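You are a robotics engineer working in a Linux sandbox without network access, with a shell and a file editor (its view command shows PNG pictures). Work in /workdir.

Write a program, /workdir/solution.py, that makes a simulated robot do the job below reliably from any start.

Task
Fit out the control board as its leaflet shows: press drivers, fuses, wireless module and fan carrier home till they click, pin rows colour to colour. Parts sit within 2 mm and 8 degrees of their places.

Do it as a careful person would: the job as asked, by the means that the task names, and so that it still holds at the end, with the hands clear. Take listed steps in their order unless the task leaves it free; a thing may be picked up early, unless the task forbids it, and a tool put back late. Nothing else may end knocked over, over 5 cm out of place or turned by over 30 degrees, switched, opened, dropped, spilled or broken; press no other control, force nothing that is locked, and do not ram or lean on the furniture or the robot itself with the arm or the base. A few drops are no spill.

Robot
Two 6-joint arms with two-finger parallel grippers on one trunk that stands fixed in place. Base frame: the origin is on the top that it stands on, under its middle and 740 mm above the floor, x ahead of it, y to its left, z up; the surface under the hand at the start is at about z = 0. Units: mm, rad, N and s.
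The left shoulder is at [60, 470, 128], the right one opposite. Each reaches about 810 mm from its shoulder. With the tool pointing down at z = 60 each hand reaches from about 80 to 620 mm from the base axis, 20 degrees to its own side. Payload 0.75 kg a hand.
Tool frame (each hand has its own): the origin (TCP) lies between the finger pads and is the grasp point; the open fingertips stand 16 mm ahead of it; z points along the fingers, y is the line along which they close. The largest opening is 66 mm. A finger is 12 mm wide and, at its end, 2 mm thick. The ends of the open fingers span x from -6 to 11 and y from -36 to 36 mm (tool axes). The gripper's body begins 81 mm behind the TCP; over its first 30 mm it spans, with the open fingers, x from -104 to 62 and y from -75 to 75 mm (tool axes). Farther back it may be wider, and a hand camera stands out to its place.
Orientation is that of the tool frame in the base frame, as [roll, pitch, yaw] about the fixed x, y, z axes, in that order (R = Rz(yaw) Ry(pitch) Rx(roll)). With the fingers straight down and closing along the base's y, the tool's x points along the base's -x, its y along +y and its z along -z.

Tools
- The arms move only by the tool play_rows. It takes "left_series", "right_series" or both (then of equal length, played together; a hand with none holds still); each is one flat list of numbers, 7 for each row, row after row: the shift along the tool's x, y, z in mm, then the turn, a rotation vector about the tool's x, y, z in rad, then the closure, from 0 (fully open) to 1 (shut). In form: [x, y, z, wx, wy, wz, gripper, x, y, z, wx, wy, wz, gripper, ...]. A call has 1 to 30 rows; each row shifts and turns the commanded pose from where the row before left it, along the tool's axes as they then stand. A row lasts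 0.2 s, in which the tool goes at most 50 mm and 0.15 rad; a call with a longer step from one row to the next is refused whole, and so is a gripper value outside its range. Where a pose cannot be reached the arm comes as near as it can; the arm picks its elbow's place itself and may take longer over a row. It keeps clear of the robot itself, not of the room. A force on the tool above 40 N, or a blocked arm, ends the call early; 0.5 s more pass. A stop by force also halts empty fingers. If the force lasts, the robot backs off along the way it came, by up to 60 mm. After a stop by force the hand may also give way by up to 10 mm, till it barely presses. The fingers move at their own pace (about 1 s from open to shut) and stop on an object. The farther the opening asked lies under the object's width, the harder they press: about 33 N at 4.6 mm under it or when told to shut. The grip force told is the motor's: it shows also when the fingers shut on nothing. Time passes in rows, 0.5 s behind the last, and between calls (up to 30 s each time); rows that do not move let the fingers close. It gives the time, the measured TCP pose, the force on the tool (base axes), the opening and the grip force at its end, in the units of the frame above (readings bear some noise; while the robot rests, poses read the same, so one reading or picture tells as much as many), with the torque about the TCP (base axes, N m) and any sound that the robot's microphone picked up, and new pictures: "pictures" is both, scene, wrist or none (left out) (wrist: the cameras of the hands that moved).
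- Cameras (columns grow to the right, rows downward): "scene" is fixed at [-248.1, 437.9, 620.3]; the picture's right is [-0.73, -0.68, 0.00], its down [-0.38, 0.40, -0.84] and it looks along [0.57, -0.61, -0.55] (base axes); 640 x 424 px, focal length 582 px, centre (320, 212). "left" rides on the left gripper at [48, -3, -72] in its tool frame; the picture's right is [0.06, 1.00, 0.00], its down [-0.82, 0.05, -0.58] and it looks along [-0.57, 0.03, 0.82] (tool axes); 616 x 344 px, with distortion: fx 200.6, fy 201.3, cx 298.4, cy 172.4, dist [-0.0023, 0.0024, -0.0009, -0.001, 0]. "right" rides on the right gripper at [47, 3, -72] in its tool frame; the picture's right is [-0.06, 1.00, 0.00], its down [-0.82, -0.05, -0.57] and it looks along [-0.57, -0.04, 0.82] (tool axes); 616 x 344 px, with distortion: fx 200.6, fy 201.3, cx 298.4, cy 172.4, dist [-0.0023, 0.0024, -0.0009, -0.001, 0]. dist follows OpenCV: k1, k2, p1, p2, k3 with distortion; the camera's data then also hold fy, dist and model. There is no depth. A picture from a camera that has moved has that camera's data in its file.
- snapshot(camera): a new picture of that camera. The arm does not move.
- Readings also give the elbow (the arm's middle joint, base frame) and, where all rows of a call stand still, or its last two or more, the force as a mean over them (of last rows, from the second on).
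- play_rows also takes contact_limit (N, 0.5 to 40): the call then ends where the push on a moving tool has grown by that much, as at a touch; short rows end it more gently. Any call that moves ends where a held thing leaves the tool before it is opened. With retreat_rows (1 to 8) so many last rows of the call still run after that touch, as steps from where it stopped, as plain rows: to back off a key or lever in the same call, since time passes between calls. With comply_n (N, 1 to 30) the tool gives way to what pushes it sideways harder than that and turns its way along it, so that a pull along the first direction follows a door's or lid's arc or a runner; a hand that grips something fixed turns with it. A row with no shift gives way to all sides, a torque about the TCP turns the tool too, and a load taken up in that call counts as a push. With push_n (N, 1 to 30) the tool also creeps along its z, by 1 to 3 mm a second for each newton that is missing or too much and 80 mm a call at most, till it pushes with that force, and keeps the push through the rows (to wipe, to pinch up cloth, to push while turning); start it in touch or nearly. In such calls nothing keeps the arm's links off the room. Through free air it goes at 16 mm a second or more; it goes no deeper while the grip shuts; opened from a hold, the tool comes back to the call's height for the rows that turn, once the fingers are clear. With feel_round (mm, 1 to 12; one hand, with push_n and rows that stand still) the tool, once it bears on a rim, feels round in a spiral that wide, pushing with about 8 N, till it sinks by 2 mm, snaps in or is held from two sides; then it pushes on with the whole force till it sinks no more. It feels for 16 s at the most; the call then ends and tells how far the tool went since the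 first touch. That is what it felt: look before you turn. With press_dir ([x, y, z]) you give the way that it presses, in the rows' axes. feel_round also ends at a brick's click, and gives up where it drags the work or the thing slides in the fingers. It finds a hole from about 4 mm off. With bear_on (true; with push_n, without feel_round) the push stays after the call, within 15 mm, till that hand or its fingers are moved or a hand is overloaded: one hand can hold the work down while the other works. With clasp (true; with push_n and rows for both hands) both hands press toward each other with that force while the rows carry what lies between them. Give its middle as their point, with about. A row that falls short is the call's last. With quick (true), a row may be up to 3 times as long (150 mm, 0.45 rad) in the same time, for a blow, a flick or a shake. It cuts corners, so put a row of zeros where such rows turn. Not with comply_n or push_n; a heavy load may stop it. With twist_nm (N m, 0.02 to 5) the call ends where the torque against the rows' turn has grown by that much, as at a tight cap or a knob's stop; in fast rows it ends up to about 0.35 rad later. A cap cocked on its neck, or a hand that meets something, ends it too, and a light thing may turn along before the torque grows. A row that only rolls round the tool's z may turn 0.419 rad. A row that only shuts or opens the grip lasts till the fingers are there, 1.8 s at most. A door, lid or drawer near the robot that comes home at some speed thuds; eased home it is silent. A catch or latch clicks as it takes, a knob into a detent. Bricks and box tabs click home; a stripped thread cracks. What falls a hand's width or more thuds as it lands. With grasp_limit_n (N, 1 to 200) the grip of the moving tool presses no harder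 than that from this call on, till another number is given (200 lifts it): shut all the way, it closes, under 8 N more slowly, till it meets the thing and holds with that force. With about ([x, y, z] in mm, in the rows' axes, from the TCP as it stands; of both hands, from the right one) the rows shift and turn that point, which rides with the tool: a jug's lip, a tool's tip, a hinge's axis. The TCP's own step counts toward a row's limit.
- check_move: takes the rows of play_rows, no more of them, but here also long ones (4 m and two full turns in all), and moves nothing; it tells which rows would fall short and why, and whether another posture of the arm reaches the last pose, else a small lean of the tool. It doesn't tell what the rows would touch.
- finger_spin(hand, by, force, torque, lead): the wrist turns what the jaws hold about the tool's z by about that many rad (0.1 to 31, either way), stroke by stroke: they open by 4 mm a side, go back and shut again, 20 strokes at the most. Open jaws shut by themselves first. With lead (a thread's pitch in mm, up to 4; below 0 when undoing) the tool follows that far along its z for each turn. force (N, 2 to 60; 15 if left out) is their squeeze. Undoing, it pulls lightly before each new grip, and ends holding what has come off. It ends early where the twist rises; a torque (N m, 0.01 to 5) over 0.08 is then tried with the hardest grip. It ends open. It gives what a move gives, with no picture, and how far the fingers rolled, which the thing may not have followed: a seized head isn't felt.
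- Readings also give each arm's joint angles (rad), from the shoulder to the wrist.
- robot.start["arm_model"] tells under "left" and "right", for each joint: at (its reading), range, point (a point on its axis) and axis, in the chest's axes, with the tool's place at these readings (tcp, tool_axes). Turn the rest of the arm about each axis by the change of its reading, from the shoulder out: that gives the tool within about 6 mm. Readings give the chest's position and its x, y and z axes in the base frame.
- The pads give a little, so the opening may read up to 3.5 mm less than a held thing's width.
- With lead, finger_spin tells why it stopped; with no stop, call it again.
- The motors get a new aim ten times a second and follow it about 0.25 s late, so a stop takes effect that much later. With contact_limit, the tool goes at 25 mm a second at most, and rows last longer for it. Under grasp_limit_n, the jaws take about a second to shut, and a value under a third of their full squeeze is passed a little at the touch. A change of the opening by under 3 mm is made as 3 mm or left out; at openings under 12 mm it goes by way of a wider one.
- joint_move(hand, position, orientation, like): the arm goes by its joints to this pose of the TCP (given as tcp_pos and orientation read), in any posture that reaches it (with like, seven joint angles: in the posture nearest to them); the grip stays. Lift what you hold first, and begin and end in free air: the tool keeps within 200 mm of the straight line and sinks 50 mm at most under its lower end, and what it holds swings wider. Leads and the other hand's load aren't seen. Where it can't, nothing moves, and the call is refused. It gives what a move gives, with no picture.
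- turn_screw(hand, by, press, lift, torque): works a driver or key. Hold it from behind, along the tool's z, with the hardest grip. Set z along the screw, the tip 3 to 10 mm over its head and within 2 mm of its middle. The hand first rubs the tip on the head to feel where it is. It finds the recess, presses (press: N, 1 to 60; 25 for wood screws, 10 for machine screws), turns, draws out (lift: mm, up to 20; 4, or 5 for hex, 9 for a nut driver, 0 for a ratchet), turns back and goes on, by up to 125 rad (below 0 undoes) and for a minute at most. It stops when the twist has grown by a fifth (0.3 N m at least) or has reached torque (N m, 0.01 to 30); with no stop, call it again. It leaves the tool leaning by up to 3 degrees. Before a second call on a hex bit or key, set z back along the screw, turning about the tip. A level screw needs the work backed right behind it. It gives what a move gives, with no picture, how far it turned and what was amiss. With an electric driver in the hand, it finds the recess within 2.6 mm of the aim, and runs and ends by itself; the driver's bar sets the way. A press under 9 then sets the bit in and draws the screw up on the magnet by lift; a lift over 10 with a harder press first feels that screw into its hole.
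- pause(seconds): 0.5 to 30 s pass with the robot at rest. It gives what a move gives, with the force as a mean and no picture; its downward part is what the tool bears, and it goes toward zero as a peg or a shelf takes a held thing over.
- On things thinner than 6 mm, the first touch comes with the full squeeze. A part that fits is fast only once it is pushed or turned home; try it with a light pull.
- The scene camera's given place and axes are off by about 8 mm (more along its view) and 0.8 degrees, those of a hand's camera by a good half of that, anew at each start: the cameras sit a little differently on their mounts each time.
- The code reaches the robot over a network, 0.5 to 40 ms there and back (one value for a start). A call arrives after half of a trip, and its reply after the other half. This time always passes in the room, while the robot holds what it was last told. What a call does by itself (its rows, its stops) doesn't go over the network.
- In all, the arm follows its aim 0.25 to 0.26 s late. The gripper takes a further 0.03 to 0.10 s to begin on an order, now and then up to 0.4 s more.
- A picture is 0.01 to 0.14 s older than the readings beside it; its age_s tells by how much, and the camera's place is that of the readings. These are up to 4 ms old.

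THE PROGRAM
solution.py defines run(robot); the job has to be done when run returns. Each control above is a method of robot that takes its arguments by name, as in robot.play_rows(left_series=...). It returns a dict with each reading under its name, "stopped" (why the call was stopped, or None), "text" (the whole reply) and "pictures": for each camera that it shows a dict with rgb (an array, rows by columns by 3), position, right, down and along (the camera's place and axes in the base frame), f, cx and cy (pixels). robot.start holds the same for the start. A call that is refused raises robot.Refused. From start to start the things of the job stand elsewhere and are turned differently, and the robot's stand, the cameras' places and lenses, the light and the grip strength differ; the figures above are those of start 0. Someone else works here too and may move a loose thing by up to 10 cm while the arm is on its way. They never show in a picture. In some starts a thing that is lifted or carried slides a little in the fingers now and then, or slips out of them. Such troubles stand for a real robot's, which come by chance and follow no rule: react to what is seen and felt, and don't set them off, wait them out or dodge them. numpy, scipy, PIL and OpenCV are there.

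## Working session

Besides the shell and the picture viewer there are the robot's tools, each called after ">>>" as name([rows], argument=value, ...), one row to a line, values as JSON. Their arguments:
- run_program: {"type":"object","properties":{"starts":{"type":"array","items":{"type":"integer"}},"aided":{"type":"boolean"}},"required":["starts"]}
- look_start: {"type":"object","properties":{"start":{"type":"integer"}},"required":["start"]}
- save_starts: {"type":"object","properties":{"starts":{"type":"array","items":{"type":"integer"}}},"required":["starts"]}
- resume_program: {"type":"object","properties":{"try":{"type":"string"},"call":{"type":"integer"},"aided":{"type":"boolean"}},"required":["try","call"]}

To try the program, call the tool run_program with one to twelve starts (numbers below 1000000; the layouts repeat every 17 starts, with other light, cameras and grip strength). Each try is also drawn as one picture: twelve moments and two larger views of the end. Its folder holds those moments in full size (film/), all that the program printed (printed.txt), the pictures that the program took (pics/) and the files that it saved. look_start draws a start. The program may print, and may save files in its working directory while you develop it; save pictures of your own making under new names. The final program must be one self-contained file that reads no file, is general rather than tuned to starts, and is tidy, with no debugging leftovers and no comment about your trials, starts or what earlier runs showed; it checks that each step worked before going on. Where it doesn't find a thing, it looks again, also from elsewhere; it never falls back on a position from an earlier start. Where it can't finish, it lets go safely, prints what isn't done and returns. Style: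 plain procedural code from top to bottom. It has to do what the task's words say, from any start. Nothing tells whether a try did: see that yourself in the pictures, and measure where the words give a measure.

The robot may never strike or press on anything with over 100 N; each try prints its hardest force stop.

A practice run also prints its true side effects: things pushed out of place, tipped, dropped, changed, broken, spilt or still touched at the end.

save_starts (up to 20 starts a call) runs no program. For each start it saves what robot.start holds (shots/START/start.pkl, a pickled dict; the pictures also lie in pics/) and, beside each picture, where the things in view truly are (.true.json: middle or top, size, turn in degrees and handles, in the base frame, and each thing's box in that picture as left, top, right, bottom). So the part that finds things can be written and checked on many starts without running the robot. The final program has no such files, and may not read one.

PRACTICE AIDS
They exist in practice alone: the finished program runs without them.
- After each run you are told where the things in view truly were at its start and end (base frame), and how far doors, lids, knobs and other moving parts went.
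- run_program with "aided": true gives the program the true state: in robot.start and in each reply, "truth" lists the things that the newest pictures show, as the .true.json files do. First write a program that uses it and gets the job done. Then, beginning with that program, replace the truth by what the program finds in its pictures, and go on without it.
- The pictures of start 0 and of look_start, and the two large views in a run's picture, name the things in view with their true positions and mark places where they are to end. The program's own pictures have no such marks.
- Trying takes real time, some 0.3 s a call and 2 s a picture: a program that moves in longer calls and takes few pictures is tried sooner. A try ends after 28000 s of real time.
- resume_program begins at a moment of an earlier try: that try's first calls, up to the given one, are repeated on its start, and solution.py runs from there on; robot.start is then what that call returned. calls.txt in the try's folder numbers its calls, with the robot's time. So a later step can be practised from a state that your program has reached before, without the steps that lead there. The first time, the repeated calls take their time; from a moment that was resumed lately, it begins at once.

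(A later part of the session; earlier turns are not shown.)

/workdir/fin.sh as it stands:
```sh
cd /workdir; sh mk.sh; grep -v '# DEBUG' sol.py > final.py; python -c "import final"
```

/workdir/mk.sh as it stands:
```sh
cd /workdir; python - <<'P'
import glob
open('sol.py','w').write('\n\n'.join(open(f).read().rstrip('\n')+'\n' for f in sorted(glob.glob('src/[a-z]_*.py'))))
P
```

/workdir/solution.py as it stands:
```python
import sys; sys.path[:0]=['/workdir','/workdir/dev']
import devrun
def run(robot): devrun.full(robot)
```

```bash
cd /workdir && cat src/c_see.py src/d_fit.py
```

```text
# ---------------------------------------------------------------- models

CORNERS = np.array(list(itertools.product((0, 1), repeat=3)))
DIRECTIONS = np.array([heading(137.508 * i, np.degrees(np.arcsin((i + 0.5) / 40 - 1))) for i in range(80)])
models = {}


def corners_of(boxes):
    return boxes[:, None, :3] * (1 - CORNERS) + boxes[:, None, 3:6] * CORNERS


def surface_points(boxes, count):
    """Evenly spread points on the boxes: place, normal and colour."""
    sizes = boxes[:, 3:6] - boxes[:, :3]
    areas = sizes.prod(1)[:, None] / sizes
    counts = np.diff(np.round(np.r_[0, np.cumsum(np.repeat(areas, 2))] * count / areas.sum() / 2))
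    rows = []
    for (box, k, side), n in zip(itertools.product(boxes, range(3), (0, 1)), counts.astype(int)):
        i = np.arange(n) + 0.5
        part = np.roll(np.c_[np.full(n, side), i / max(n, 1), (i * 0.618034) % 1], k, axis=1)
        normal = np.eye(3)[k] * (2 * side - 1)
        rows.append(np.c_[box[:3] + part * (box[3:6] - box[:3]) + 0.005 * normal,
                          np.tile(np.r_[normal, box[6]], (n, 1))])
    return np.vstack(rows), 2 * areas.sum() / count


def box_model(groups):
    boxes = np.array([box for group in groups for box in group], float)
    group = np.repeat(np.arange(len(groups)), [len(g) for g in groups])
    low, high = boxes[:, :3].min(0), boxes[:, 3:6].max(0)
    return dict(boxes=boxes, group=np.r_[0, (3 * group[:, None] + [1, 2, 3]).ravel()],
                middle=(low + high) / 2, radius=np.linalg.norm(high - low) / 2, pins=-low[2])


def build_model(groups, count, **facts):
    """Boxes, and surface points with the directions from which each is seen."""
    model = dict(box_model(groups), **facts)
    boxes = model['boxes']
    corners = corners_of(boxes).reshape(-1, 3)
    model['hull'] = corners[np.unique((corners @ DIRECTIONS.T).argmax(0))]
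    points, area = surface_points(boxes, count)
    seen = []
    for d in DIRECTIONS + 1e-4:
        a, b = (boxes[:, :3] - points[:, None, :3]) / d, (boxes[:, 3:6] - points[:, None, :3]) / d
        enter, leave = np.minimum(a, b).max(2), np.maximum(a, b).min(2)
        seen.append(~((enter < leave) & (leave > 0)).any(1) | (points[:, 3:6] @ d < 0))
    keep = (np.array(seen) & (DIRECTIONS @ points[:, 3:6].T > 0)).any(0)
    model.update(points=points[keep, :3].astype(np.float32), normals=points[keep, 3:6].astype(np.float32),
                 colours=points[keep, 6].astype(int), seen=np.array(seen, np.float32)[:, keep] * area)
    return model


def build_models():
    """All kinds of things; rests are the ways in which a loose one may lie, each with its odds."""
    def tumbled(side, end, odds):
        return dict(rests=[turn('x', a) for a in (0, side, -side, 180)] + [turn('y', a) for a in both(end)], odds=odds)

    driver = tumbled(101, 102, [0.97, 1, 1, 0.97, 0.9, 0.9])
    fuse = dict(rests=[turn('y', 90), turn('y', -90), turn('x', 90), turn('x', -90), turn('x', 180), np.eye(3)],
                odds=[1, 1, 0.9, 0.9, 0.9, 0.85])
    models.update(board=build_model(board_shape(), 3000), tray=build_model(tray_shape(), 3000),
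                  blue=build_model(driver_shape(BLUE, WHITE), 1100, **driver),
                  gold=build_model(driver_shape(GOLD, BLACK), 1100, **driver),
                  module=build_model(module_shape(), 1100, **tumbled(88, 88, [1, 0.9, 0.9, 0.95, 0.85, 0.85])),
                  red=build_model(fuse_shape(RED), 500, **fuse), yellow=build_model(fuse_shape(YELLOW), 500, **fuse),
                  carrier=build_model(carrier_shape(), 1200, rests=[np.eye(3)]),
                  extruder=build_model(extruder_shape(), 100), nuts=build_model(nuts_shape(), 2400),
                  leaflet=build_model(leaflet_shape(), 14000))


def window(view, model, T, pad):
    """The part of the picture that the model covers at T (camera frame)."""
    uv = pixels(view['K'], apply(T, corners_of(model['boxes']).reshape(-1, 3)))
    size = view['rgb'].shape[1::-1]
    return np.r_[np.clip(uv.min(0) - pad, 0, size), np.clip(uv.max(0) + pad + 1, 0, size)].astype(int)


def rays(view, win, fine):
    K = view['K']
    u, v = (win[k] - 0.5 + (np.arange((win[k + 2] - win[k]) * fine) + 0.5) / fine for k in (0, 1))
    x, y = np.meshgrid((u - K[0, 2]) / K[0, 0], (v - K[1, 2]) / K[1, 1])
    return np.dstack([x, y, np.ones_like(x)]).astype(np.float32)


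def render(view, model, T, win, fine):
    """Face numbers (0 for none) and depths of the model at T (camera frame)."""
    boxes = model['boxes']
    inverse = [1 / (c + np.float32(1e-9))
               for c in cv2.split(cv2.transform(rays(view, win, fine), T[:3, :3].T.astype(np.float32)))]
    corners = apply(T, corners_of(boxes))
    uv = (pixels(view['K'], corners) - win[:2] + 0.5) * fine
    low, high = np.maximum(uv.min(1) - 1, 0).astype(int), np.maximum(uv.max(1) + 2, 0).astype(int)
    sides = (boxes[:, :6] - np.tile(inv(T)[:3, 3], 2)).astype(np.float32)
    face, depth = np.zeros(inverse[0].shape, np.int32), np.full(inverse[0].shape, 1e4, np.float32)
    for i in np.nonzero(corners[..., 2].min(1) > 3)[0]:
        part = np.s_[low[i, 1]:high[i, 1], low[i, 0]:high[i, 0]]
        a, b = ([sides[i, k + j] * inverse[k][part] for k in range(3)] for j in (0, 3))
        enter = [np.minimum(a[k], b[k]) for k in range(3)]
        near = np.maximum(np.maximum(enter[0], enter[1]), enter[2])
        far = np.minimum(np.minimum(np.maximum(a[0], b[0]), np.maximum(a[1], b[1])), np.maximum(a[2], b[2]))
        hit = (near < far) & (near < depth[part])
        np.copyto(depth[part], near, where=hit)
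        np.copyto(face[part], 3 * i + np.where(near == enter[2], 3, 1 + (near == enter[1])), where=hit,
                  casting='unsafe')
    return face, depth


def blur(image, sigma):
    return cv2.GaussianBlur(image, (0, 0), sigma) if sigma > 0 else image


# ---------------------------------------------------------------- colours

def hue_and_light(rgb):
    logs = np.log(rgb + np.float32(0.06))
    return (np.stack([logs[..., 0] - logs[..., 2], logs[..., 1] - (logs[..., 0] + logs[..., 2]) / 2], -1),
            np.log(rgb.mean(-1) + np.float32(0.06)))


def table_colour(views):
    """The most common colour of the table top in these pictures."""
    samples = []
    for view in views:
        C = camera_of(view)
        d = rays(view, whole(view), 1)[::4, ::4] @ C[:3, :3].T
        P = C[:3, 3] + d * C[2, 3] / np.maximum(-d[..., 2:], 1e-3)
        samples.append(view['rgb'][::4, ::4][(unhidden(view)[::4, ::4] > 0) & (np.abs(P[..., 0] - 250) < 180)
                                             & (np.abs(P[..., 1]) < 400)])
    samples = np.vstack(samples).astype(np.float32)
    for _ in range(3):
        middle = np.median(samples, axis=0)
        samples = samples[np.linalg.norm(hue_and_light(samples / middle)[0], axis=1) < 0.1]
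    return middle


def cut(image, win):
    return image[win[1]:win[3], win[0]:win[2]]


def lighting(view):
    """How brightly the table is lit around each pixel."""
    if 'light' not in view:
        rgb = view['rgb'][2::4, 2::4] / arms[view['hand']]['table']
        hue, light = hue_and_light(rgb)
        table = (np.linalg.norm(hue, axis=2) < 0.05) & (np.abs(light + 0.05) < 0.55) & (unhidden(view)[2::4, 2::4] > 0)
        sums = np.dstack([table * rgb.mean(2), table]).astype(np.float32)
        sums = blur(sums, 5) + 0.1 * sums.mean((0, 1)) + 0.003
        view['light'] = sums[..., 0] / sums[..., 1]
    return cv2.resize(view['light'], view['rgb'].shape[1::-1])


def likeness(view, win):
    """How much each pixel looks like each of the colours, from 0 to 1."""
    rgb = blur(cut(view['rgb'], win).astype(np.float32), 0.5) / arms[view['hand']]['table']
    rgb /= cut(lighting(view), win)[..., None]
    hue, light = hue_and_light(rgb)
    u, v = cv2.split(hue)
    maps = []
    for row in COLOURS.astype(np.float32):
        own = hue_and_light(row[:3])[0]
        darkest, brightest = hue_and_light(row[3:5, None] * row[:3])[1]
        along = np.clip((u * own[0] + v * own[1]) / (own @ own), 0.6, 1.35) if own @ own > 0.16 else 1
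        off = ((u - along * own[0]) ** 2 + (v - along * own[1]) ** 2) / row[5] ** 2
        off = 1 + (off + ((light - np.clip(light, darkest, brightest)) / 0.12) ** 2) / 6
        maps.append(1 / (off * off * off))
    return np.array(maps, np.float32)


def whole(view):
    return np.r_[0, 0, view['rgb'].shape[1::-1]]


def halved(view):
    K = np.array([[0.5, 0, -0.25], [0, 0.5, -0.25], [0, 0, 1]]) @ view['K']
    return dict(view, rgb=cv2.resize(view['rgb'], None, fx=0.5, fy=0.5, interpolation=cv2.INTER_AREA), K=K)


def model_of(name):
    return models[things[name]['kind']]


def backdrop(view, win, known):
    """Colours of the known things, the table being all else."""
    colour, depth = np.full((win[3] - win[1], win[2] - win[0]), TABLE), np.float32(1e4)
    for name in known:
        face, near = render(view, model_of(name), inv(camera_of(view)) @ things[name]['pose'], win, 1)
        colour = np.where(near < depth, model_of(name)['boxes'][(face - 1) // 3, 6].astype(int), colour)
        depth = np.minimum(depth, near)
    return colour


def usualness(like, colour):
    """How well the colours that are expected, give or take two pixels, explain each pixel."""
    usual = (colour == ANY).astype(np.float32)
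    for k in np.setdiff1d(colour, [ANY]):
        usual = np.maximum(usual, like[k] * cv2.dilate((colour == k).astype(np.uint8), np.ones((5, 5), np.uint8)))
    return usual


def clue_from(view, win, known=()):
    """For each colour, how much better it explains each pixel than the known things do."""
    like = likeness(view, win)
    usual = usualness(like, backdrop(view, win, known))
    free = cut(unhidden(view), win).astype(np.float32)
    free[[0, -1]] = free[:, [0, -1]] = 0
    maps = (1 - usual) * (1.2 * like + 0.2 - 0.5 * like.max(0)) - 0.9 * usual * (1 - like)
    maps = np.vstack([[usual - 1], maps[1:], [1 - 4 * usual]]) * free
    K = view['K'] - np.c_[np.zeros((3, 2)), [win[0], win[1], 0]]
    return dict(K=K, to_camera=inv(camera_of(view)), free=free, maps=maps, soft=0, softened=maps)


def clues_around(views, point, radius, known):
    """Clues from those pictures that show this place."""
    clues, ball = [], dict(boxes=np.r_[[-radius] * 3, [radius] * 3][None])
    for view in views:
        middle = apply(inv(camera_of(view)), point)
        win = window(view, ball, shift(*middle), 0)
        if middle[2] > 30 and min(win[2:] - win[:2]) > 12:
            clues.append(clue_from(view, win, known))
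    return clues
# ---------------------------------------------------------------- finding a pose by its colours

def softened(clue, soft):
    if soft != clue['soft']:
        maps = np.array([blur(each, soft) for each in clue['maps']])
        maps[:, [0, -1]] = maps[:, :, [0, -1]] = 0
        clue.update(soft=soft, softened=maps)
    return clue['softened']


def rate(clues, model, poses, soft=0, stride=1, share=False):
    """Sum of the clues over the pixels that the model covers at each pose.

    With share, also the number of those pixels that are in view."""
    points, normals = model['points'][::stride], model['normals'][::stride]
    total, count = np.zeros(len(poses)), np.zeros(len(poses))
    for clue, first in itertools.product(clues, range(0, len(poses), 400)):
        maps = softened(clue, soft)
        height, width = maps.shape[1:]
        T = clue['to_camera'] @ poses[first:first + 400]
        eye = -np.einsum('nji,nj->ni', T[:, :3, :3], T[:, :3, 3]).astype(np.float32)
        P = (clue['K'] @ T[:, :3]).astype(np.float32)
        u, v, z = (P[:, k, :3] @ points.T + P[:, k, 3:] for k in range(3))
        z = 1 / np.maximum(z, 20)
        u, v = np.clip(u * z, 0, width - 1), np.clip(v * z, 0, height - 1)
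        area = model['seen'][((eye - model['middle']) @ DIRECTIONS.T).argmax(1), ::stride]
        area = area * np.maximum(eye @ normals.T - (points * normals).sum(1), 0) * z * z * z
        rows = v + (model['colours'][::stride] * height).astype(np.float32)
        value = cv2.remap(maps.reshape(-1, width), u, rows, cv2.INTER_LINEAR)
        scale = stride * clue['K'][0, 0] ** 2
        total[first:first + 400] += (area * value).sum(1) * scale
        if share:
            count[first:first + 400] += (area * cv2.remap(clue['free'], u, v, cv2.INTER_LINEAR)).sum(1) * scale
    return (total, count) if share else total


def varied(T, middle, frame, steps):
    """T shifted and turned about the model's middle by each step, given in frame."""
    poses = np.tile(np.eye(4), (len(steps), 1, 1))
    poses[:, :3, :3] = Rotation.from_rotvec(np.radians(steps[:, 3:]) @ frame.T).as_matrix() @ T[:3, :3]
    poses[:, :3, 3] = apply(T, middle) + steps[:, :3] @ frame.T - poses[:, :3, :3] @ middle
    return poses


def climb(clues, model, T, spread, softs, frame=np.eye(3), trust=None):
    """Improve a pose by drawing ever closer around the best draws; trust weighs each pose."""
    mean, shape = np.zeros(6), np.eye(6)
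    for soft in softs:
        draws = mean + link['random'].standard_normal((120, 6)) @ np.linalg.cholesky(shape).T
        poses = varied(T, model['middle'], frame, draws * spread)
        score = rate(clues, model, poses, soft, 2 if soft > 1 else 1)
        score += 0.01 * np.abs(score.max()) * ((trust(poses) if trust else 0) - 0.3 * (draws ** 2).sum(1))
        best = draws[np.argsort(-score)[:15]]
        shape = 0.3 * shape + 0.7 * ((best - mean).T @ (best - mean)) / len(best) + 1e-4 * np.eye(6)
        mean = best[:10].mean(0)
    return varied(T, model['middle'], frame, mean[None] * spread)[0]


def distinct(poses, scores, count, distance, angle):
    """The best poses that differ from each other."""
    chosen = []
    for T in poses[np.argsort(-scores)[:400]]:
        if len(chosen) < count and all((np.array(apart(T, U)) > [distance, angle]).any() for U in chosen):
            chosen.append(T)
    return chosen


def spread_out(model, rests, xs, ys, yaws):
    """The model resting in each way at each place with each yaw."""
    turns = np.array([turn('z', yaw) @ R for R in rests for yaw in yaws])
    places = np.array(list(itertools.product(xs, ys, [0.0])))
    poses = np.tile(np.eye(4), (len(turns), len(places), 1, 1))
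    poses[..., :3, :3] = turns[:, None]
    poses[..., :3, 3] = places - (turns @ model['middle'])[:, None]
    poses[..., 2, 3] = -(turns[:, 2] @ corners_of(model['boxes']).reshape(-1, 3).T).min(1)[:, None]
    return poses.reshape(-1, 4, 4)


# ---------------------------------------------------------------- refining a pose by its edges

def shrink(image, fine):
    return cv2.resize(image, (image.shape[1] // fine, image.shape[0] // fine), interpolation=cv2.INTER_AREA)


def painted(seen, group, free, fine):
    """The groups of faces in the colours that suit the picture best, before what lies around."""
    def mean(image):
        image = cv2.resize(image, group.shape[::-1], interpolation=cv2.INTER_NEAREST).reshape(-1, 3)
        return np.stack([np.bincount(group.ravel(), image[:, k] * weight) for k in range(3)], 1) / count

    weight = cv2.resize(free, group.shape[::-1], interpolation=cv2.INTER_NEAREST).ravel()
    count = np.bincount(group.ravel(), weight)[:, None] + 1e-3
    outside = shrink((group == 0).astype(np.float32), fine)
    clear = ((blur(outside, 1.1) > 0.97) * free + np.float32(1e-6))[..., None]
    around = np.dstack([seen * clear, clear])
    around = blur(around, 2.0) + 1e-3 * cv2.blur(cv2.blur(around, (15, 15)), (15, 15))
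    around = around[..., :3] / around[..., 3:]
    colours = mean(seen).astype(np.float32)
    for _ in range(4):
        colours[0] = 0
        drawn = blur(shrink(colours[group], fine) + around * outside[..., None], 0.7)
        colours = np.clip(colours + 1.2 * mean(np.clip(seen - drawn, -40, 40)), 0, 255).astype(np.float32)
    return drawn


def edge_terms(view, model, T, soft, free):
    """Rows of the least squares problem for a step of the model at T (camera frame)."""
    win, fine = window(view, model, T, 6), 2
    if min(win[2:] - win[:2]) < 8:
        return np.zeros((1, 6)), np.ones(1)
    face, depth = render(view, model, T, win, fine)
    seen, free = cut(view['rgb'], win).astype(np.float32), cut(free, win).astype(np.float32)
    drawn = painted(seen, model['group'][face], free, fine)
    miss, drawn = (blur(a, soft) - 0.9 * blur(a, 2.5 + 2 * soft) for a in ((seen - drawn) * free[..., None], drawn))
    du, dv = cv2.Sobel(drawn, -1, 1, 0, ksize=1) / 2, cv2.Sobel(drawn, -1, 0, 1, ksize=1) / 2
    steep = (du * du + dv * dv).sum(2)
    depth = cv2.erode(depth[1::2, 1::2].copy(), np.ones((int(2 * soft + 3) * 2 + 1,) * 2, np.uint8))
    allowed = (8 / (1 + soft)) ** 2 + blur(steep, 1 + soft) * (0.5 + soft) ** 2
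    weight = free * (depth < 5e3) / (1 + blur((miss * miss).sum(2), 1 + soft) / allowed)
    use = (weight > 0.02) & (steep > 2 / (1 + soft) ** 2)
    ray, z, root = rays(view, win, 1)[use], depth[use][:, None], np.sqrt(weight[use])[:, None]
    gu, gv = du[use] * view['K'][0, 0] * root / z, dv[use] * view['K'][1, 1] * root / z
    slope = np.stack([gu, gv, -gu * ray[:, :1] - gv * ray[:, 1:2]], -1) @ T[:3, :3]
    J = -np.concatenate([slope, np.cross(apply(inv(T), ray * z)[:, None], slope)], -1)
    return J.reshape(-1, 6), (miss[use] * root).ravel()


def mismatch(view, model, poses):
    """How badly the model, in the colours that suit it best, draws the picture at each pose."""
    poses = inv(camera_of(view)) @ np.array(poses)
    wins = np.array([window(view, model, T, 5) for T in poses])
    win = np.r_[wins[:, :2].min(0), wins[:, 2:].max(0)]
    seen, free = cut(view['rgb'], win).astype(np.float32), cut(unhidden(view), win).astype(np.float32)
    misses = [seen - painted(seen, model['group'][render(view, model, T, win, 2)[0]], free, 2) for T in poses]
    misses = [miss * free[..., None] - 0.9 * blur(miss * free[..., None], 2.5) for miss in misses]
    return np.array([(np.log1p((miss * miss).sum(2) / 300) * free).sum() for miss in misses])


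def clear_of(view, names):
    """1 where neither fingers nor these things are seen."""
    mask = unhidden(view)
    for name in names:
        T = inv(camera_of(view)) @ things[name]['pose']
        for corners in corners_of(model_of(name)['boxes'] + np.r_[[-1.2] * 3, [1.2] * 3, 0]):
            fill_hull(mask, view['K'], apply(T, corners))
    return mask


def refine(views, model, T, leeway=(8, 8, 8, 20, 20, 20), frame=np.eye(3), expected=None, masks=None, ground=None):
    """The pose near T whose edges suit the pictures best, within leeway (mm and degrees in frame) of the expected one.

    The last picture tells the place; the other cameras may stand a little beside their readings.
    With a ground, the model is drawn to rest on it."""
    def stiffness(sigma, R):
        rows = carry_step(pose(T[:3, :3].T @ R, model['middle'])) / np.r_[sigma[:3], np.radians(sigma[3:])][:, None]
        return rows.T @ rows

    def doubt(view):
        """The smaller the model looks, the less a picture tells of its distance and slant."""
        ray = apply(T, model['middle']) - camera_of(view)[:3, 3]
        size = model['radius'] * view['K'][0, 0] / np.linalg.norm(ray)
        beside, twist = (0.03, 0.03) if view is views[-1] else (0.9, 0.5)
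        return stiffness([beside, beside, beside + 0.7 * np.linalg.norm(ray) / size, 120 / size, 120 / size, twist],
                         axes(ray, camera_of(view)[:3, 0]))

    expected, n = T if expected is None else expected, len(views)
    masks, doubts = masks or [unhidden(view) for view in views], [doubt(view) for view in views]
    cameras, offsets = [inv(camera_of(view)) for view in views], np.zeros((n, 6))
    for soft in (1.5, 0.7, 0.7, 0, 0, 0):
        A, b = np.zeros((n + 1, 6, n + 1, 6)), np.zeros((n + 1, 6))
        A[n, :, n] = stiffness(leeway, frame)
        b[n] = A[n, :, n] @ between(T, expected)
        for i, view in enumerate(views):
            J, miss = edge_terms(view, model, cameras[i] @ nudge(T, offsets[i]), soft, masks[i])
            noise = 8 * (1 + soft) ** 2 * (miss @ miss + 50) / max(len(miss), 1)
            for j, k in itertools.product((i, n), repeat=2):
                A[j, :, k] += J.T @ J / noise + (doubts[i] if j == k == i else 0)
            b[[i, n]] += 1.2 * J.T @ miss / noise
            b[i] -= doubts[i] @ offsets[i]
        if ground is not None:
            points = np.vstack([model['points'], model['hull']])
            heights = apply(T, points)[:, 2] - on_map(ground, apply(T, points))
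            slope = np.r_[T[2, :3], np.cross(points[heights < heights.min() + 1].mean(0), T[2, :3])]
            A[n, :, n] += np.outer(slope, slope) / 0.5 ** 2
            b[n] -= slope * np.clip(heights.min(), -3, 3) / 0.5 ** 2
        step = np.linalg.solve(A.reshape(6 * n + 6, -1), b.ravel()).reshape(-1, 6)
        T, offsets = nudge(T, step[n]), offsets + step[:n]
    return T


# ---------------------------------------------------------------- calibration

def calibrate_mount(hand, views):
    """Shift the camera on its mount till the open fingers' outline lies on that in the pictures."""
    grey = blur(np.mean([view['rgb'].mean(2) for view in views], 0).astype(np.float32), 0.7)
    K, to_camera, half = views[0]['K'], inv(arms[hand]['mount']), views[0]['gap'][hand] / 2
    points, normals = [], []
    for sign in (1, -1):
        edges = [([7.0, 0.15, 16], [-0.1, 0.15, 16], -1), ([-2.3, 0.35, 14], [-17.8, 4.65, -29], -1),
                 ([8.9, 2.3, 14], [14.8, 15.8, -16], 1)]
        for a, b, outward in edges:
            line = (np.linspace(a, b, 16) + [0, half, 0]) * [1, sign, 1]
            along = unit(np.diff(pixels(K, apply(to_camera, line[[0, -1]])), axis=0)[0])
            points.append(line)
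            normals.append(np.tile(outward * sign * np.array([along[1], -along[0]]), (16, 1)))
    points, normals, best = np.vstack(points), np.vstack(normals), np.zeros(3)
    for pitch, count, reach, image in ((0.8, 29, 2.0, np.log(grey + 20)), (0.25, 13, 1.2, grey), (0.06, 11, 1.0, grey)):
        shifts = best + np.array(list(itertools.product(spaced(count, pitch), repeat=3))) * [1, 1, 2]
        uv = pixels(K, apply(to_camera, points - shifts[:, None]))
        outer, inner = (cv2.remap(image, (uv + side * normals).astype(np.float32), None, cv2.INTER_CUBIC,
                                  borderMode=cv2.BORDER_REPLICATE) for side in (reach, -reach))
        best = shifts[(outer - inner).sum(1).argmax()]
    arms[hand]['mount'] = arms[hand]['first mount'] = shift(*best) @ arms[hand]['mount']


def sighting(view, name, T, mask):
    """Points of a fixed thing at T and their pixels, or None where too little of it is seen."""
    model, T = model_of(name), inv(camera_of(view)) @ T
    points = model['points'][model['normals'][:, 2] > 0.5].astype(float)
    uv = pixels(view['K'], apply(T, points))
    shown = cv2.remap(mask, uv[None].astype(np.float32), None, cv2.INTER_NEAREST)[0] > 0
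    if shown.mean() < 0.4:
        return None
    pick = np.nonzero(shown)[0][::shown.sum() // 20]
    return dict(name=name, hand=view['hand'], q=view['q'][view['hand']], K=view['K'], points=points[pick], uv=uv[pick])


def calibrate_arms(sightings):
    """Joint offsets, camera turns and places of the fixed things that suit all sightings."""
    names = sorted({seen['name'] for seen in sightings})

    def adopt(x):
        for i, arm in enumerate(arms.values()):
            arm['offsets'] = x[9 * i:9 * i + 6]
            arm['mount'] = TIP @ pose(rot(x[9 * i + 6:9 * i + 9])) @ inv(TIP) @ arm['first mount']
        for name, (px, py, yaw) in zip(names, x[18:].reshape(-1, 3)):
            things[name]['pose'] = pose(rot([0, 0, yaw]), [px, py, 0])

    def misses(x):
        adopt(x)
        rows = [x[:18] / np.tile([0.02, 0.01, 0.01, 0.05, 0.03, 0.04, 0.006, 0.006, 0.006], 2)]
        for seen in sightings:
            T = inv(tool_at(seen['hand'], seen['q']) @ arms[seen['hand']]['mount']) @ things[seen['name']]['pose']
            miss = (pixels(seen['K'], apply(T, seen['points'])) - seen['uv']).ravel()
            seen['miss'] = np.sqrt(np.mean(miss ** 2))
            rows.append(miss / np.sqrt(1 + seen['miss'] / 0.7))
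        return np.concatenate(rows)

    start = [np.r_[arm['offsets'], 0, 0, 0] for arm in arms.values()]
    start += [np.r_[things[name]['pose'][:2, 3], rotvec(things[name]['pose'][:3, :3])[2]] for name in names]
    misses(least_squares(misses, np.concatenate(start), method='lm', xtol=1e-5).x)
```

```bash
cd /workdir && cat src/e_find.py; cat dev/devrun.py dev/check.py dev/ed.py; cat dev/t19.py dev/t20.py
```

```text
# ---------------------------------------------------------------- the table as a map

CELL, MAP_LOW, MAP_SHAPE = 2.0, np.array([-120.0, -680.0]), (420, 680)
UNSEEN = 105.0      # height taken for what no picture shows to be lower


def height_map(names):
    """Height of the top of these things in each cell."""
    heights = np.zeros(MAP_SHAPE, np.float32)
    hulls = [corners for name in names for corners in apply(things[name]['pose'], corners_of(model_of(name)['boxes']))]
    for corners in sorted(hulls, key=lambda each: each[:, 2].max()):
        outline = cv2.convexHull(((corners[:, 1::-1] - MAP_LOW[::-1]) * 8 / CELL).astype(np.int32))
        cv2.fillConvexPoly(heights, outline, float(corners[:, 2].max()), shift=3)
    return heights


def on_map(grid, points):
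    cells = np.clip(np.round((points[..., :2] - MAP_LOW) / CELL).astype(int), 0, np.array(MAP_SHAPE) - 1)
    return grid[cells[..., 0], cells[..., 1]]


def from_above(view, image, z):
    """An image of this view laid on the map at height z."""
    plane = np.array([[0, CELL, MAP_LOW[0]], [CELL, 0, MAP_LOW[1]], [0, 0, z], [0, 0, 1]])
    H = view['K'] @ inv(camera_of(view))[:3] @ plane
    depth = H[2, 0] * np.arange(MAP_SHAPE[1]) + H[2, 1] * np.arange(MAP_SHAPE[0])[:, None] + H[2, 2]
    laid = cv2.warpPerspective(image.astype(np.float32), H, MAP_SHAPE[::-1], flags=cv2.INTER_LINEAR | cv2.WARP_INVERSE_MAP)
    return laid * (depth > 20)


def disc(radius):
    return cv2.getStructuringElement(cv2.MORPH_ELLIPSE, (2 * int(radius / CELL) + 1,) * 2)


def hover(model, poses, ground):
    """How far the model is above the ground at each pose."""
    points = np.vstack([model['points'][::5], model['hull']]) @ poses[:, :3, :3].transpose(0, 2, 1)
    points += poses[:, None, :3, 3]
    return (points[..., 2] - on_map(ground, points)).min(1)


def ground_map():
    """Heights on which a loose part may rest, a little inside the edges of board and tray."""
    return cv2.erode(height_map(['board', 'tray']), disc(2))


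def map_clutter(views):
    """Heights of all that is neither table nor a known thing: no picture shows the table behind it."""
    levels = [60, 45, 30, 20, 12, 6]
    free = np.zeros((len(levels),) + MAP_SHAPE, bool)
    for view in views:
        known = clear_of(view, things) == 0
        plain = blur(np.maximum(likeness(view, whole(view))[TABLE], known), 1.0) * unhidden(view)
        free |= np.array([from_above(view, plain, z) > 0.6 for z in levels])
    heights = np.full(MAP_SHAPE, UNSEEN, np.float32)
    for z, seen in zip(levels, free):
        heights[seen] = z if z > levels[-1] else 0
    link['clutter'] = cv2.morphologyEx(heights, cv2.MORPH_OPEN, disc(4))


# ---------------------------------------------------------------- finding the things

PARTS = ('blue', 'gold', 'red', 'yellow', 'module')


def merit(clues, model, T):
    """Sum of the clues for this pose, and their mean less what is left unexplained around it."""
    total, count = rate(clues, model, T[None], share=True)
    rims = [np.zeros(1)]
    for clue in clues:
        outside = np.ones(clue['free'].shape, np.uint8)
        fill_hull(outside, clue['K'], apply(clue['to_camera'] @ T, model['hull']))
        away = cv2.distanceTransform(outside, cv2.DIST_L2, 3)
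        rims.append(clue['maps'][TABLE][(away > 2) & (away < 7) & (clue['free'] > 0)])
    return total[0], total[0] / (count[0] + 30) + 0.5 * min(np.concatenate(rims).mean() + 0.25, 0)


def middle_of(name):
    return apply(things[name]['pose'], model_of(name)['middle'])


def rough_clues(views, known=()):
    return [clue_from(view, whole(view), known) for view in map(halved, views)]


def find_large(clues, kind, xs, ys, yaws):
    """The best pose of a large thing that stands on the table."""
    model, poses = models[kind], spread_out(models[kind], [np.eye(3)], xs, ys, yaws)
    poses = distinct(poses, rate(clues, model, poses, 3, 16), 3, 40, 45)
    poses = np.array([climb(clues, model, T, [10, 10, 0.1, 0.1, 0.1, 8], [3, 3, 1.5, 1.5, 1.5]) for T in poses])
    return poses[rate(clues, model, poses, 1.5).argmax()]


def find_surroundings(views):
    """The leaflets and the extruder, which the hands have to stay clear of."""
    for name in ('leaflet', 'second leaflet'):
        clues = rough_clues(views, things)
        T = find_large(clues, 'leaflet', np.arange(480, 800, 15), np.arange(-400, 600, 30), (-10, 0, 10))
        if merit(clues, models['leaflet'], T)[1] > 0.3:
            things[name] = dict(kind='leaflet', pose=T)
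    T = find_large(clues, 'nuts', np.arange(180, 440, 8), np.arange(280, 560, 8), (0,))
    print('   nuts', T[:3, 3].round(), np.round(merit(clues, models['nuts'], T), 2))  # DEBUG
    if merit(clues, models['nuts'], T)[1] > 0.1:
        things['extruder'] = dict(kind='extruder', pose=shift(*T[:2, 3], 0))


def nearest_views(views, point, count):
    """The pictures that show this place largest, clear of the fingers."""
    def size(view):
        p = apply(inv(camera_of(view)), point)
        uv = (pixels(view['K'], p) + 12 * np.array([[1, 1], [1, -1], [-1, 1], [-1, -1]])).astype(np.float32)
        return cv2.remap(unhidden(view), uv[None], None, cv2.INTER_NEAREST).mean() * (p[2] > 30) / (p @ p)

    sizes = np.array([size(view) for view in views])
    return [views[i] for i in np.argsort(sizes)[-count:] if sizes[i] > 0]


def oddness(views, z):
    """For each cell at height z, the share of the pictures in which table and known things fail to explain it."""
    odd, weights = np.zeros(MAP_SHAPE, np.float32), np.zeros(MAP_SHAPE, np.float32)
    for view in views:
        weight = unhidden(view) * (250 / np.linalg.norm(rays(view, whole(view), 1), axis=2) / camera_of(view)[2, 3]) ** 2
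        strange = 1 - usualness(likeness(view, whole(view)), backdrop(view, whole(view), things))
        odd += from_above(view, strange * weight, z)
        weights += from_above(view, weight, z)
    return (odd + 0.03) / (weights + 0.06)


def find_carrier(views):
    """Look for a bar of the carrier's size that stands out at the height of its deck."""
    odd = blur(oddness(views, 31), 2.5)
    poses = spread_out(models['carrier'], [np.eye(3)], np.arange(60, 560, 10), np.arange(-560, 400, 10), np.arange(0, 180, 10))
    lines = [on_map(odd, np.c_[np.full(9, x), spaced(9, 20), np.zeros(9), np.ones(9)] @ poses.transpose(0, 2, 1)).mean(1)
             for x in (-45, -10, 10, 45)]
    scores = np.minimum(lines[1], lines[2]) - np.maximum(lines[0], lines[3])
    found = [follow_carrier(nearest_views(views, T[:3, 3], 3), T, list(things))
             for T in distinct(poses, scores, 2, 30, 180) if nearest_views(views, T[:3, 3], 1)]
    for T, (_, quality) in sorted(found, key=lambda each: each[1][1]):
        if quality > 0.15:
            things['fan carrier'] = dict(kind='carrier', pose=T, quality=quality)


def follow_carrier(views, T, known):
    model, clues = models['carrier'], clues_around(views, T[:3, 3], 120, known)
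    T = refine(views, model, climb(clues, model, T, [5, 5, 5, 2, 2, 3], [3, 3, 1.5, 1.5, 1.5, 0]))
    return T, merit(clues, model, T)


def odds_of(model, poses):
    """A factor up to 1 for each pose, the lower the less it is like a way in which the part rests."""
    off = np.degrees(np.arccos(np.clip(poses[:, 2, :3] @ np.array(model['rests'])[:, 2].T, -1, 1)))
    return np.array(model['odds'])[off.argmin(1)] - 0.008 * np.minimum(off.min(1), 15)


def first_guesses(clues, kind, point, ground, reach):
    """The best few resting poses near point, and the best one's score."""
    model = models[kind]
    steps = spaced(2 * int(reach / 4) + 1, 4.0)
    poses = spread_out(model, model['rests'], point[0] + steps, point[1] + steps, np.arange(0, 360, 20))
    poses[:, 2, 3] -= np.minimum(hover(model, poses, ground), 0)
    scores = rate(clues, model, poses, 1.5, 4) * odds_of(model, poses)
    return distinct(poses, scores, 6, 10, 35), scores.max()


def laid_down(model, T, ground):
    """The nearest pose in which the part rests on a level ground."""
    up = max((R[2] for R in model['rests']), key=lambda each: each @ T[2, :3])
    R = T[:3, :3] @ Rotation.align_vectors([T[2, :3]], [up])[0].as_matrix()
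    T = pose(R, apply(T, model['middle']) - R @ model['middle'])
    return shift(0, 0, -hover(model, T[None], ground)[0]) @ T


def locate(views, clues, kind, guesses, ground, before=None):
    """The pose of a loose part, with its merit: from among these guesses or, rather, near where it was before."""
    def resting(poses):
        return -np.minimum((hover(model, poses, ground) / 0.8) ** 2, 25)

    def likely(poses):
        return resting(poses) / 2 + 100 * odds_of(model, poses)

    model, known, found = models[kind], [] if before is None else [before], []
    poses = np.array([climb(clues, model, T, [2, 2, 1.5, 8, 8, 10], [1.5] * 3 + [0] * 3, trust=likely) for T in guesses])
    for T in distinct(poses, rate(clues, model, poses) * odds_of(model, poses), 3, 4, 20) + known:
        T = climb(clues, model, T, [1, 1, 1, 5, 5, 5], [0] * 5, trust=resting)
        level = climb(clues, model, laid_down(model, T, ground), [1.5, 1.5, 0, 0, 0, 4], [1.5, 0, 0, 0])
        found.append((refine(views, model, level, (8, 8, 0.7, 0.3, 0.3, 20)), 1.0))
        uneven = np.ptp(on_map(ground, apply(T, model['middle'] + 1.2 * (model['hull'] - model['middle'])))) > 1
        found.append((refine(views, model, T, ground=ground), 1.0 if uneven else 0.8))
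    poses, odds = map(np.array, zip(*found))
    merits = np.array([merit(clues, model, T) for T in poses])
    odds *= odds_of(model, poses) + resting(poses) / 200
    odds += [0.04 * any(apart(T, U)[1] < 20 for U in known) for T in poses]
    best = (merits[:, 0] * odds).argmax()
    link['found'] = (poses, merits, odds)  # DEBUG
    return poses[best], merits[best]


def odd_spots(views, count):
    """Places where something of a part's size stands out from the table and the known things."""
    low, high = (blur(odd ** 3, 2.5) - 1.4 * blur(odd ** 3, 9) for odd in (oddness(views, 9), oddness(views, 22)))
    hidden = (link['clutter'] == UNSEEN) | (height_map(things) > 60)
    bulky = cv2.morphologyEx(link['clutter'], cv2.MORPH_OPEN, disc(20)) > 0
    odd = np.maximum(low, 0.9 * high) * (blur(hidden.astype(np.float32), 14) < 0.25) * ~bulky
    cells = np.argwhere((odd == cv2.dilate(odd, disc(12))) & (odd > 0.03))
    cells = cells[np.argsort(-odd[tuple(cells.T)])[:count]]
    return np.c_[cells * CELL + MAP_LOW, np.where(low > 0.9 * high, 9.0, 20.0)[tuple(cells.T)]]


def find_parts(views, wanted):
    """Give each of these names a part of its kind that the pictures show."""
    known, ground, found = list(things), ground_map(), []
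    map_clutter(views)
    for point in odd_spots(views, len(wanted) + 6):
        near = nearest_views(views, point, 3)
        clues = clues_around(near, point, 34, known)
        starts = {kind: first_guesses(clues, kind, point, ground, 5) for kind in PARTS}
        for kind in sorted(PARTS, key=lambda each: -starts[each][1])[:2]:
            if starts[kind][1] > 0:
                found.append((kind, *locate(near, clues, kind, starts[kind][0], ground)))
    taken = []
    for kind, T, (total, quality) in sorted(found, key=lambda each: -each[2][0] * abs(each[2][1])):
        middle = apply(T, models[kind]['middle'])
        names = [name for name in wanted if name not in things and JOBS[name][0] == kind]
        if quality > 0.08 and all(np.linalg.norm(middle - other) > 12 for other in taken):
            taken.append(middle)
            things.update({name: dict(kind=kind, pose=T, quality=quality) for name in names[:1]})
    map_clutter(views)
import sys; sys.path[:0]=['/workdir','/workdir/dev']
import sol
from sol import *
from wrap import Logged
import pickle,time
np.set_printoptions(precision=2,suppress=True,linewidth=170)
def save_state(tag):
    R=link['robot']; pickle.dump((arms,things,link['clutter'],R.n-1),open(f'state_{tag}.pkl','wb')); print('STATE',tag,'call',R.n-1)
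def load_state(robot,path):
    R=Logged(robot); a,t,c,n=pickle.load(open(path,'rb')); link.update(robot=R,random=np.random.default_rng(0),clutter=c,clicks=0); arms.update(a); things.update(t); note_readings(robot.start); return R
def show(truth=None):
    for n in things:
        T=things[n]['pose']; print('  ',n,middle_of(n),'tilt %.0f'%np.degrees(np.arccos(T[2,2])),'q %.2f'%things[n].get('quality',0))
def hook(name,attempt):
    R=link['robot']; R.tag=name; print('==',name,attempt,'call',R.n-1,'cpu %.0f'%time.process_time(),flush=True)
    pickle.dump((arms,things,link['clutter'],R.n-1),open(f'state_{R.n-1}.pkl','wb'))
    if name=='driver X' and attempt==0: show()
def full(robot):
    so=sys.stdout; sys.stdout=open('dev.txt','w',buffering=1)
    import cases; R=Logged(robot); cases.install(R,'cases.pkl'); link['hook']=hook; sol.run(R)
    import resource; print('cpu %.0f mem %.0f'%(time.process_time(),resource.getrusage(0).ru_maxrss/1e3)); sys.stdout=so
from common import *
import glob,re
for d in sorted(glob.glob(f'/workdir/runs/{sys.argv[1]}_start*'),key=lambda p:int(p.split('start')[-1])):
    L=load(d+'/log.pkl'); seat={}
    for e in L:
        for x in e['r'].get('truth') or []:
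            if 'centre' in x and 'driver' in x['name'] and 24<x['centre'][2]<29 and x['centre'][1]<-20 and x.get('tilt',0)<30 and e['tag'] in('wireless module','fan carrier'):
                seat[round(x['centre'][1]/6)]=(x['name'][0],int(x['centre'][1]),int(x['centre'][2]),int(x['yaw']),x.get('tilt'))
    txt=open(d+('/dev.txt' if os.path.exists(d+'/dev.txt') else '/printed.txt')).read().split('\n')
    ev=[l for l in txt if l and not l.startswith((' ','==','cpu'))]
    cnt=lambda w:sum(w in l for l in txt)
    print(d.split('/')[-1],len(L),sorted(set(seat.values()),key=lambda s:-s[1]),'over',cnt(' over '),'p25',cnt('push 25'),'setdown',cnt('set down'),'thud',cnt('thud'),ev,[l.split()[-1] for l in txt if 'nuts' in l])
import re
def sub(f,a,b):
    f='/workdir/src/'+f; s=open(f).read(); assert s.count(a)==1,(f,a,s.count(a)); open(f,'w').write(s.replace(a,b))
def fn(f,name,new):
    f='/workdir/src/'+f; s=open(f).read()
    i=s.index('\ndef %s('%name)+1; j=re.search(r'\n\n\n(?=\S)|\n*\Z',s[i:]).start()+i
    new=new.strip('\n')
    open(f,'w').write(s[:i]+new+s[j:] if new else s[:i]+s[j:].lstrip('\n'))
from common import *
# t19.py run a b : per call: hand, tcp, tool z, gap, nearest true thing to the fingertips
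run,a,b=sys.argv[1],int(sys.argv[2]),int(sys.argv[3])
L=load(f'/workdir/runs/{run}/log.pkl')
for e in L[a:b+1]:
    r=e['r']; hs=[h for h in SIDE if h+'_series' in e['kw']]
    if not hs: continue
    h=hs[0]; T=read_pose(r,h); tip=apply(T,[3,0,16]); tr=[x for x in r.get('truth') or [] if 'centre' in x]
    tr.sort(key=lambda x:np.linalg.norm(np.array(x['centre'])-tip))
    ex=[l[:90] for l in r['text'].split('\n') if not l.startswith(('left','right','chest','time','stops so'))]
    print(e['n'],h[0],len(e['kw'][h+'_series'])//7,'P' if e['kw'].get('pictures','none')!='none' else '-',e['kw'].get('push_n',''),tip.round().astype(int),T[:3,2].round(2),'g%.1f'%r[h+'_finger_gap'],'F%.0f'%r[h+'_force'][2],[(x['name'][-18:],[int(c) for c in x['centre']],int(x.get('yaw',0)),x.get('tilt')) for x in tr[:1]],*ex)
from common import *
# t20.py run n... : full reply of calls
L=load(f'/workdir/runs/{sys.argv[1]}/log.pkl')
for n in map(int,sys.argv[2:]):
    e=L[n]; print('---',n,{k:(np.round(np.reshape(v,(-1,7)),2) if 'series' in k and len(v)<60 else len(v)//7 if 'series' in k else v) for k,v in e['kw'].items()})
    h='left' if 'left_series' in e['kw'] else 'right'
    print('\n'.join(l for l in e['r']['text'].split('\n') if not l.startswith((OTHER[h]+'_','chest',OTHER[h]+' joints'))))
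```

```bash
cd /workdir && cp solution.py dev_solution.py && sh fin.sh && cp final.py solution.py && wc solution.py
```

```text
 1828 10942 85947 solution.py
```

>>> run_program(starts=[101,102])

```text
start 101: the program ran to its end; ended at 655 s after 308 calls; force stops 0; side effects: none; picture: runs/022_start101/film.png
truly, at the start (base frame, mm): blue motor driver middle [38.0, 129.0, 7.0], turned 55.0 degrees; blue motor driver middle [395.0, 241.0, 7.0], turned 172.0 degrees; blue motor driver middle [197.0, 53.0, 7.0], turned -159.0 degrees; gold motor driver middle [449.0, 182.0, 7.0], turned 177.0 degrees; red fuse middle [359.0, -32.0, 3.0], turned 31.0 degrees; yellow fuse middle [368.0, 74.0, 3.0], turned -116.0 degrees; wireless module middle [379.0, -116.0, 7.0], turned -30.0 degrees; fan carrier middle [292.0, -217.0, 24.0], turned -19.0 degrees; spare gear middle [281.0, 234.0, 25.0], turned -90.0 degrees; board leaflet middle [534.0, -212.0, 133.0], turned -90.0 degrees; cover nut middle [281.0, 378.0, 97.0], turned -90.0 degrees; stripped gear middle [281.0, 413.0, 68.0], turned -84.0 degrees; extruder cover middle [281.0, 424.0, 85.0], turned -90.0 degrees; cover nut middle [281.0, 468.0, 97.0], turned -90.0 degrees; extruder leaflet middle [585.0, 424.0, 133.0], turned -90.0 degrees
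truly, at the end (base frame, mm): red fuse middle [254.0, -124.0, 23.0], turned 90.0 degrees; yellow fuse middle [254.0, -160.0, 23.0], turned 90.0 degrees; wireless module middle [255.0, -223.0, 21.0], turned -90.0 degrees; fan carrier middle [299.0, -176.0, 32.0], turned 90.0 degrees; cover nut middle [281.0, 378.0, 97.0], turned -90.0 degrees; extruder cover middle [281.0, 424.0, 85.0], turned -90.0 degrees; stripped gear middle [281.0, 413.0, 68.0], turned -84.0 degrees; spare gear middle [281.0, 234.0, 25.0], turned -90.0 degrees; board leaflet middle [534.0, -212.0, 133.0], turned -90.0 degrees; extruder leaflet middle [585.0, 424.0, 133.0], turned -90.0 degrees
all parts are home

start 102: the program ran to its end; ended at 596 s after 274 calls; force stops 0; side effects: none; picture: runs/022_start102/film.png
truly, at the start (base frame, mm): blue motor driver middle [349.0, 172.0, 7.0], turned 131.0 degrees; blue motor driver middle [338.0, 102.0, 12.0], turned 83.0 degrees; blue motor driver middle [422.0, 72.0, 7.0], turned 20.0 degrees; gold motor driver middle [379.0, -125.0, 7.0], turned 155.0 degrees; red fuse middle [151.0, 50.0, 3.0], turned 58.0 degrees; yellow fuse middle [380.0, 122.0, 3.0], turned -27.0 degrees; wireless module middle [369.0, -2.0, 7.0], turned -88.0 degrees; fan carrier middle [307.0, -359.0, 24.0], turned 28.0 degrees; spare gear middle [281.0, 234.0, 25.0], turned -90.0 degrees; cover nut middle [281.0, 378.0, 97.0], turned -90.0 degrees; board leaflet middle [568.0, -167.0, 133.0], turned -87.0 degrees; extruder cover middle [281.0, 424.0, 85.0], turned -90.0 degrees; stripped gear middle [281.0, 413.0, 68.0], turned -84.0 degrees; extruder leaflet middle [585.0, 424.0, 133.0], turned -90.0 degrees
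truly, at the end (base frame, mm): red fuse middle [254.0, -124.0, 23.0], turned 90.0 degrees; yellow fuse middle [254.0, -160.0, 23.0], turned 90.0 degrees; wireless module middle [255.0, -223.0, 21.0], turned -90.0 degrees; fan carrier middle [299.0, -176.0, 32.0], turned 90.0 degrees; cover nut middle [281.0, 378.0, 97.0], turned -90.0 degrees; extruder cover middle [281.0, 424.0, 85.0], turned -90.0 degrees; stripped gear middle [281.0, 413.0, 68.0], turned -84.0 degrees; spare gear middle [281.0, 234.0, 25.0], turned -90.0 degrees; extruder leaflet middle [585.0, 424.0, 133.0], turned -90.0 degrees; board leaflet middle [568.0, -167.0, 133.0], turned -87.0 degrees
all parts are home
```

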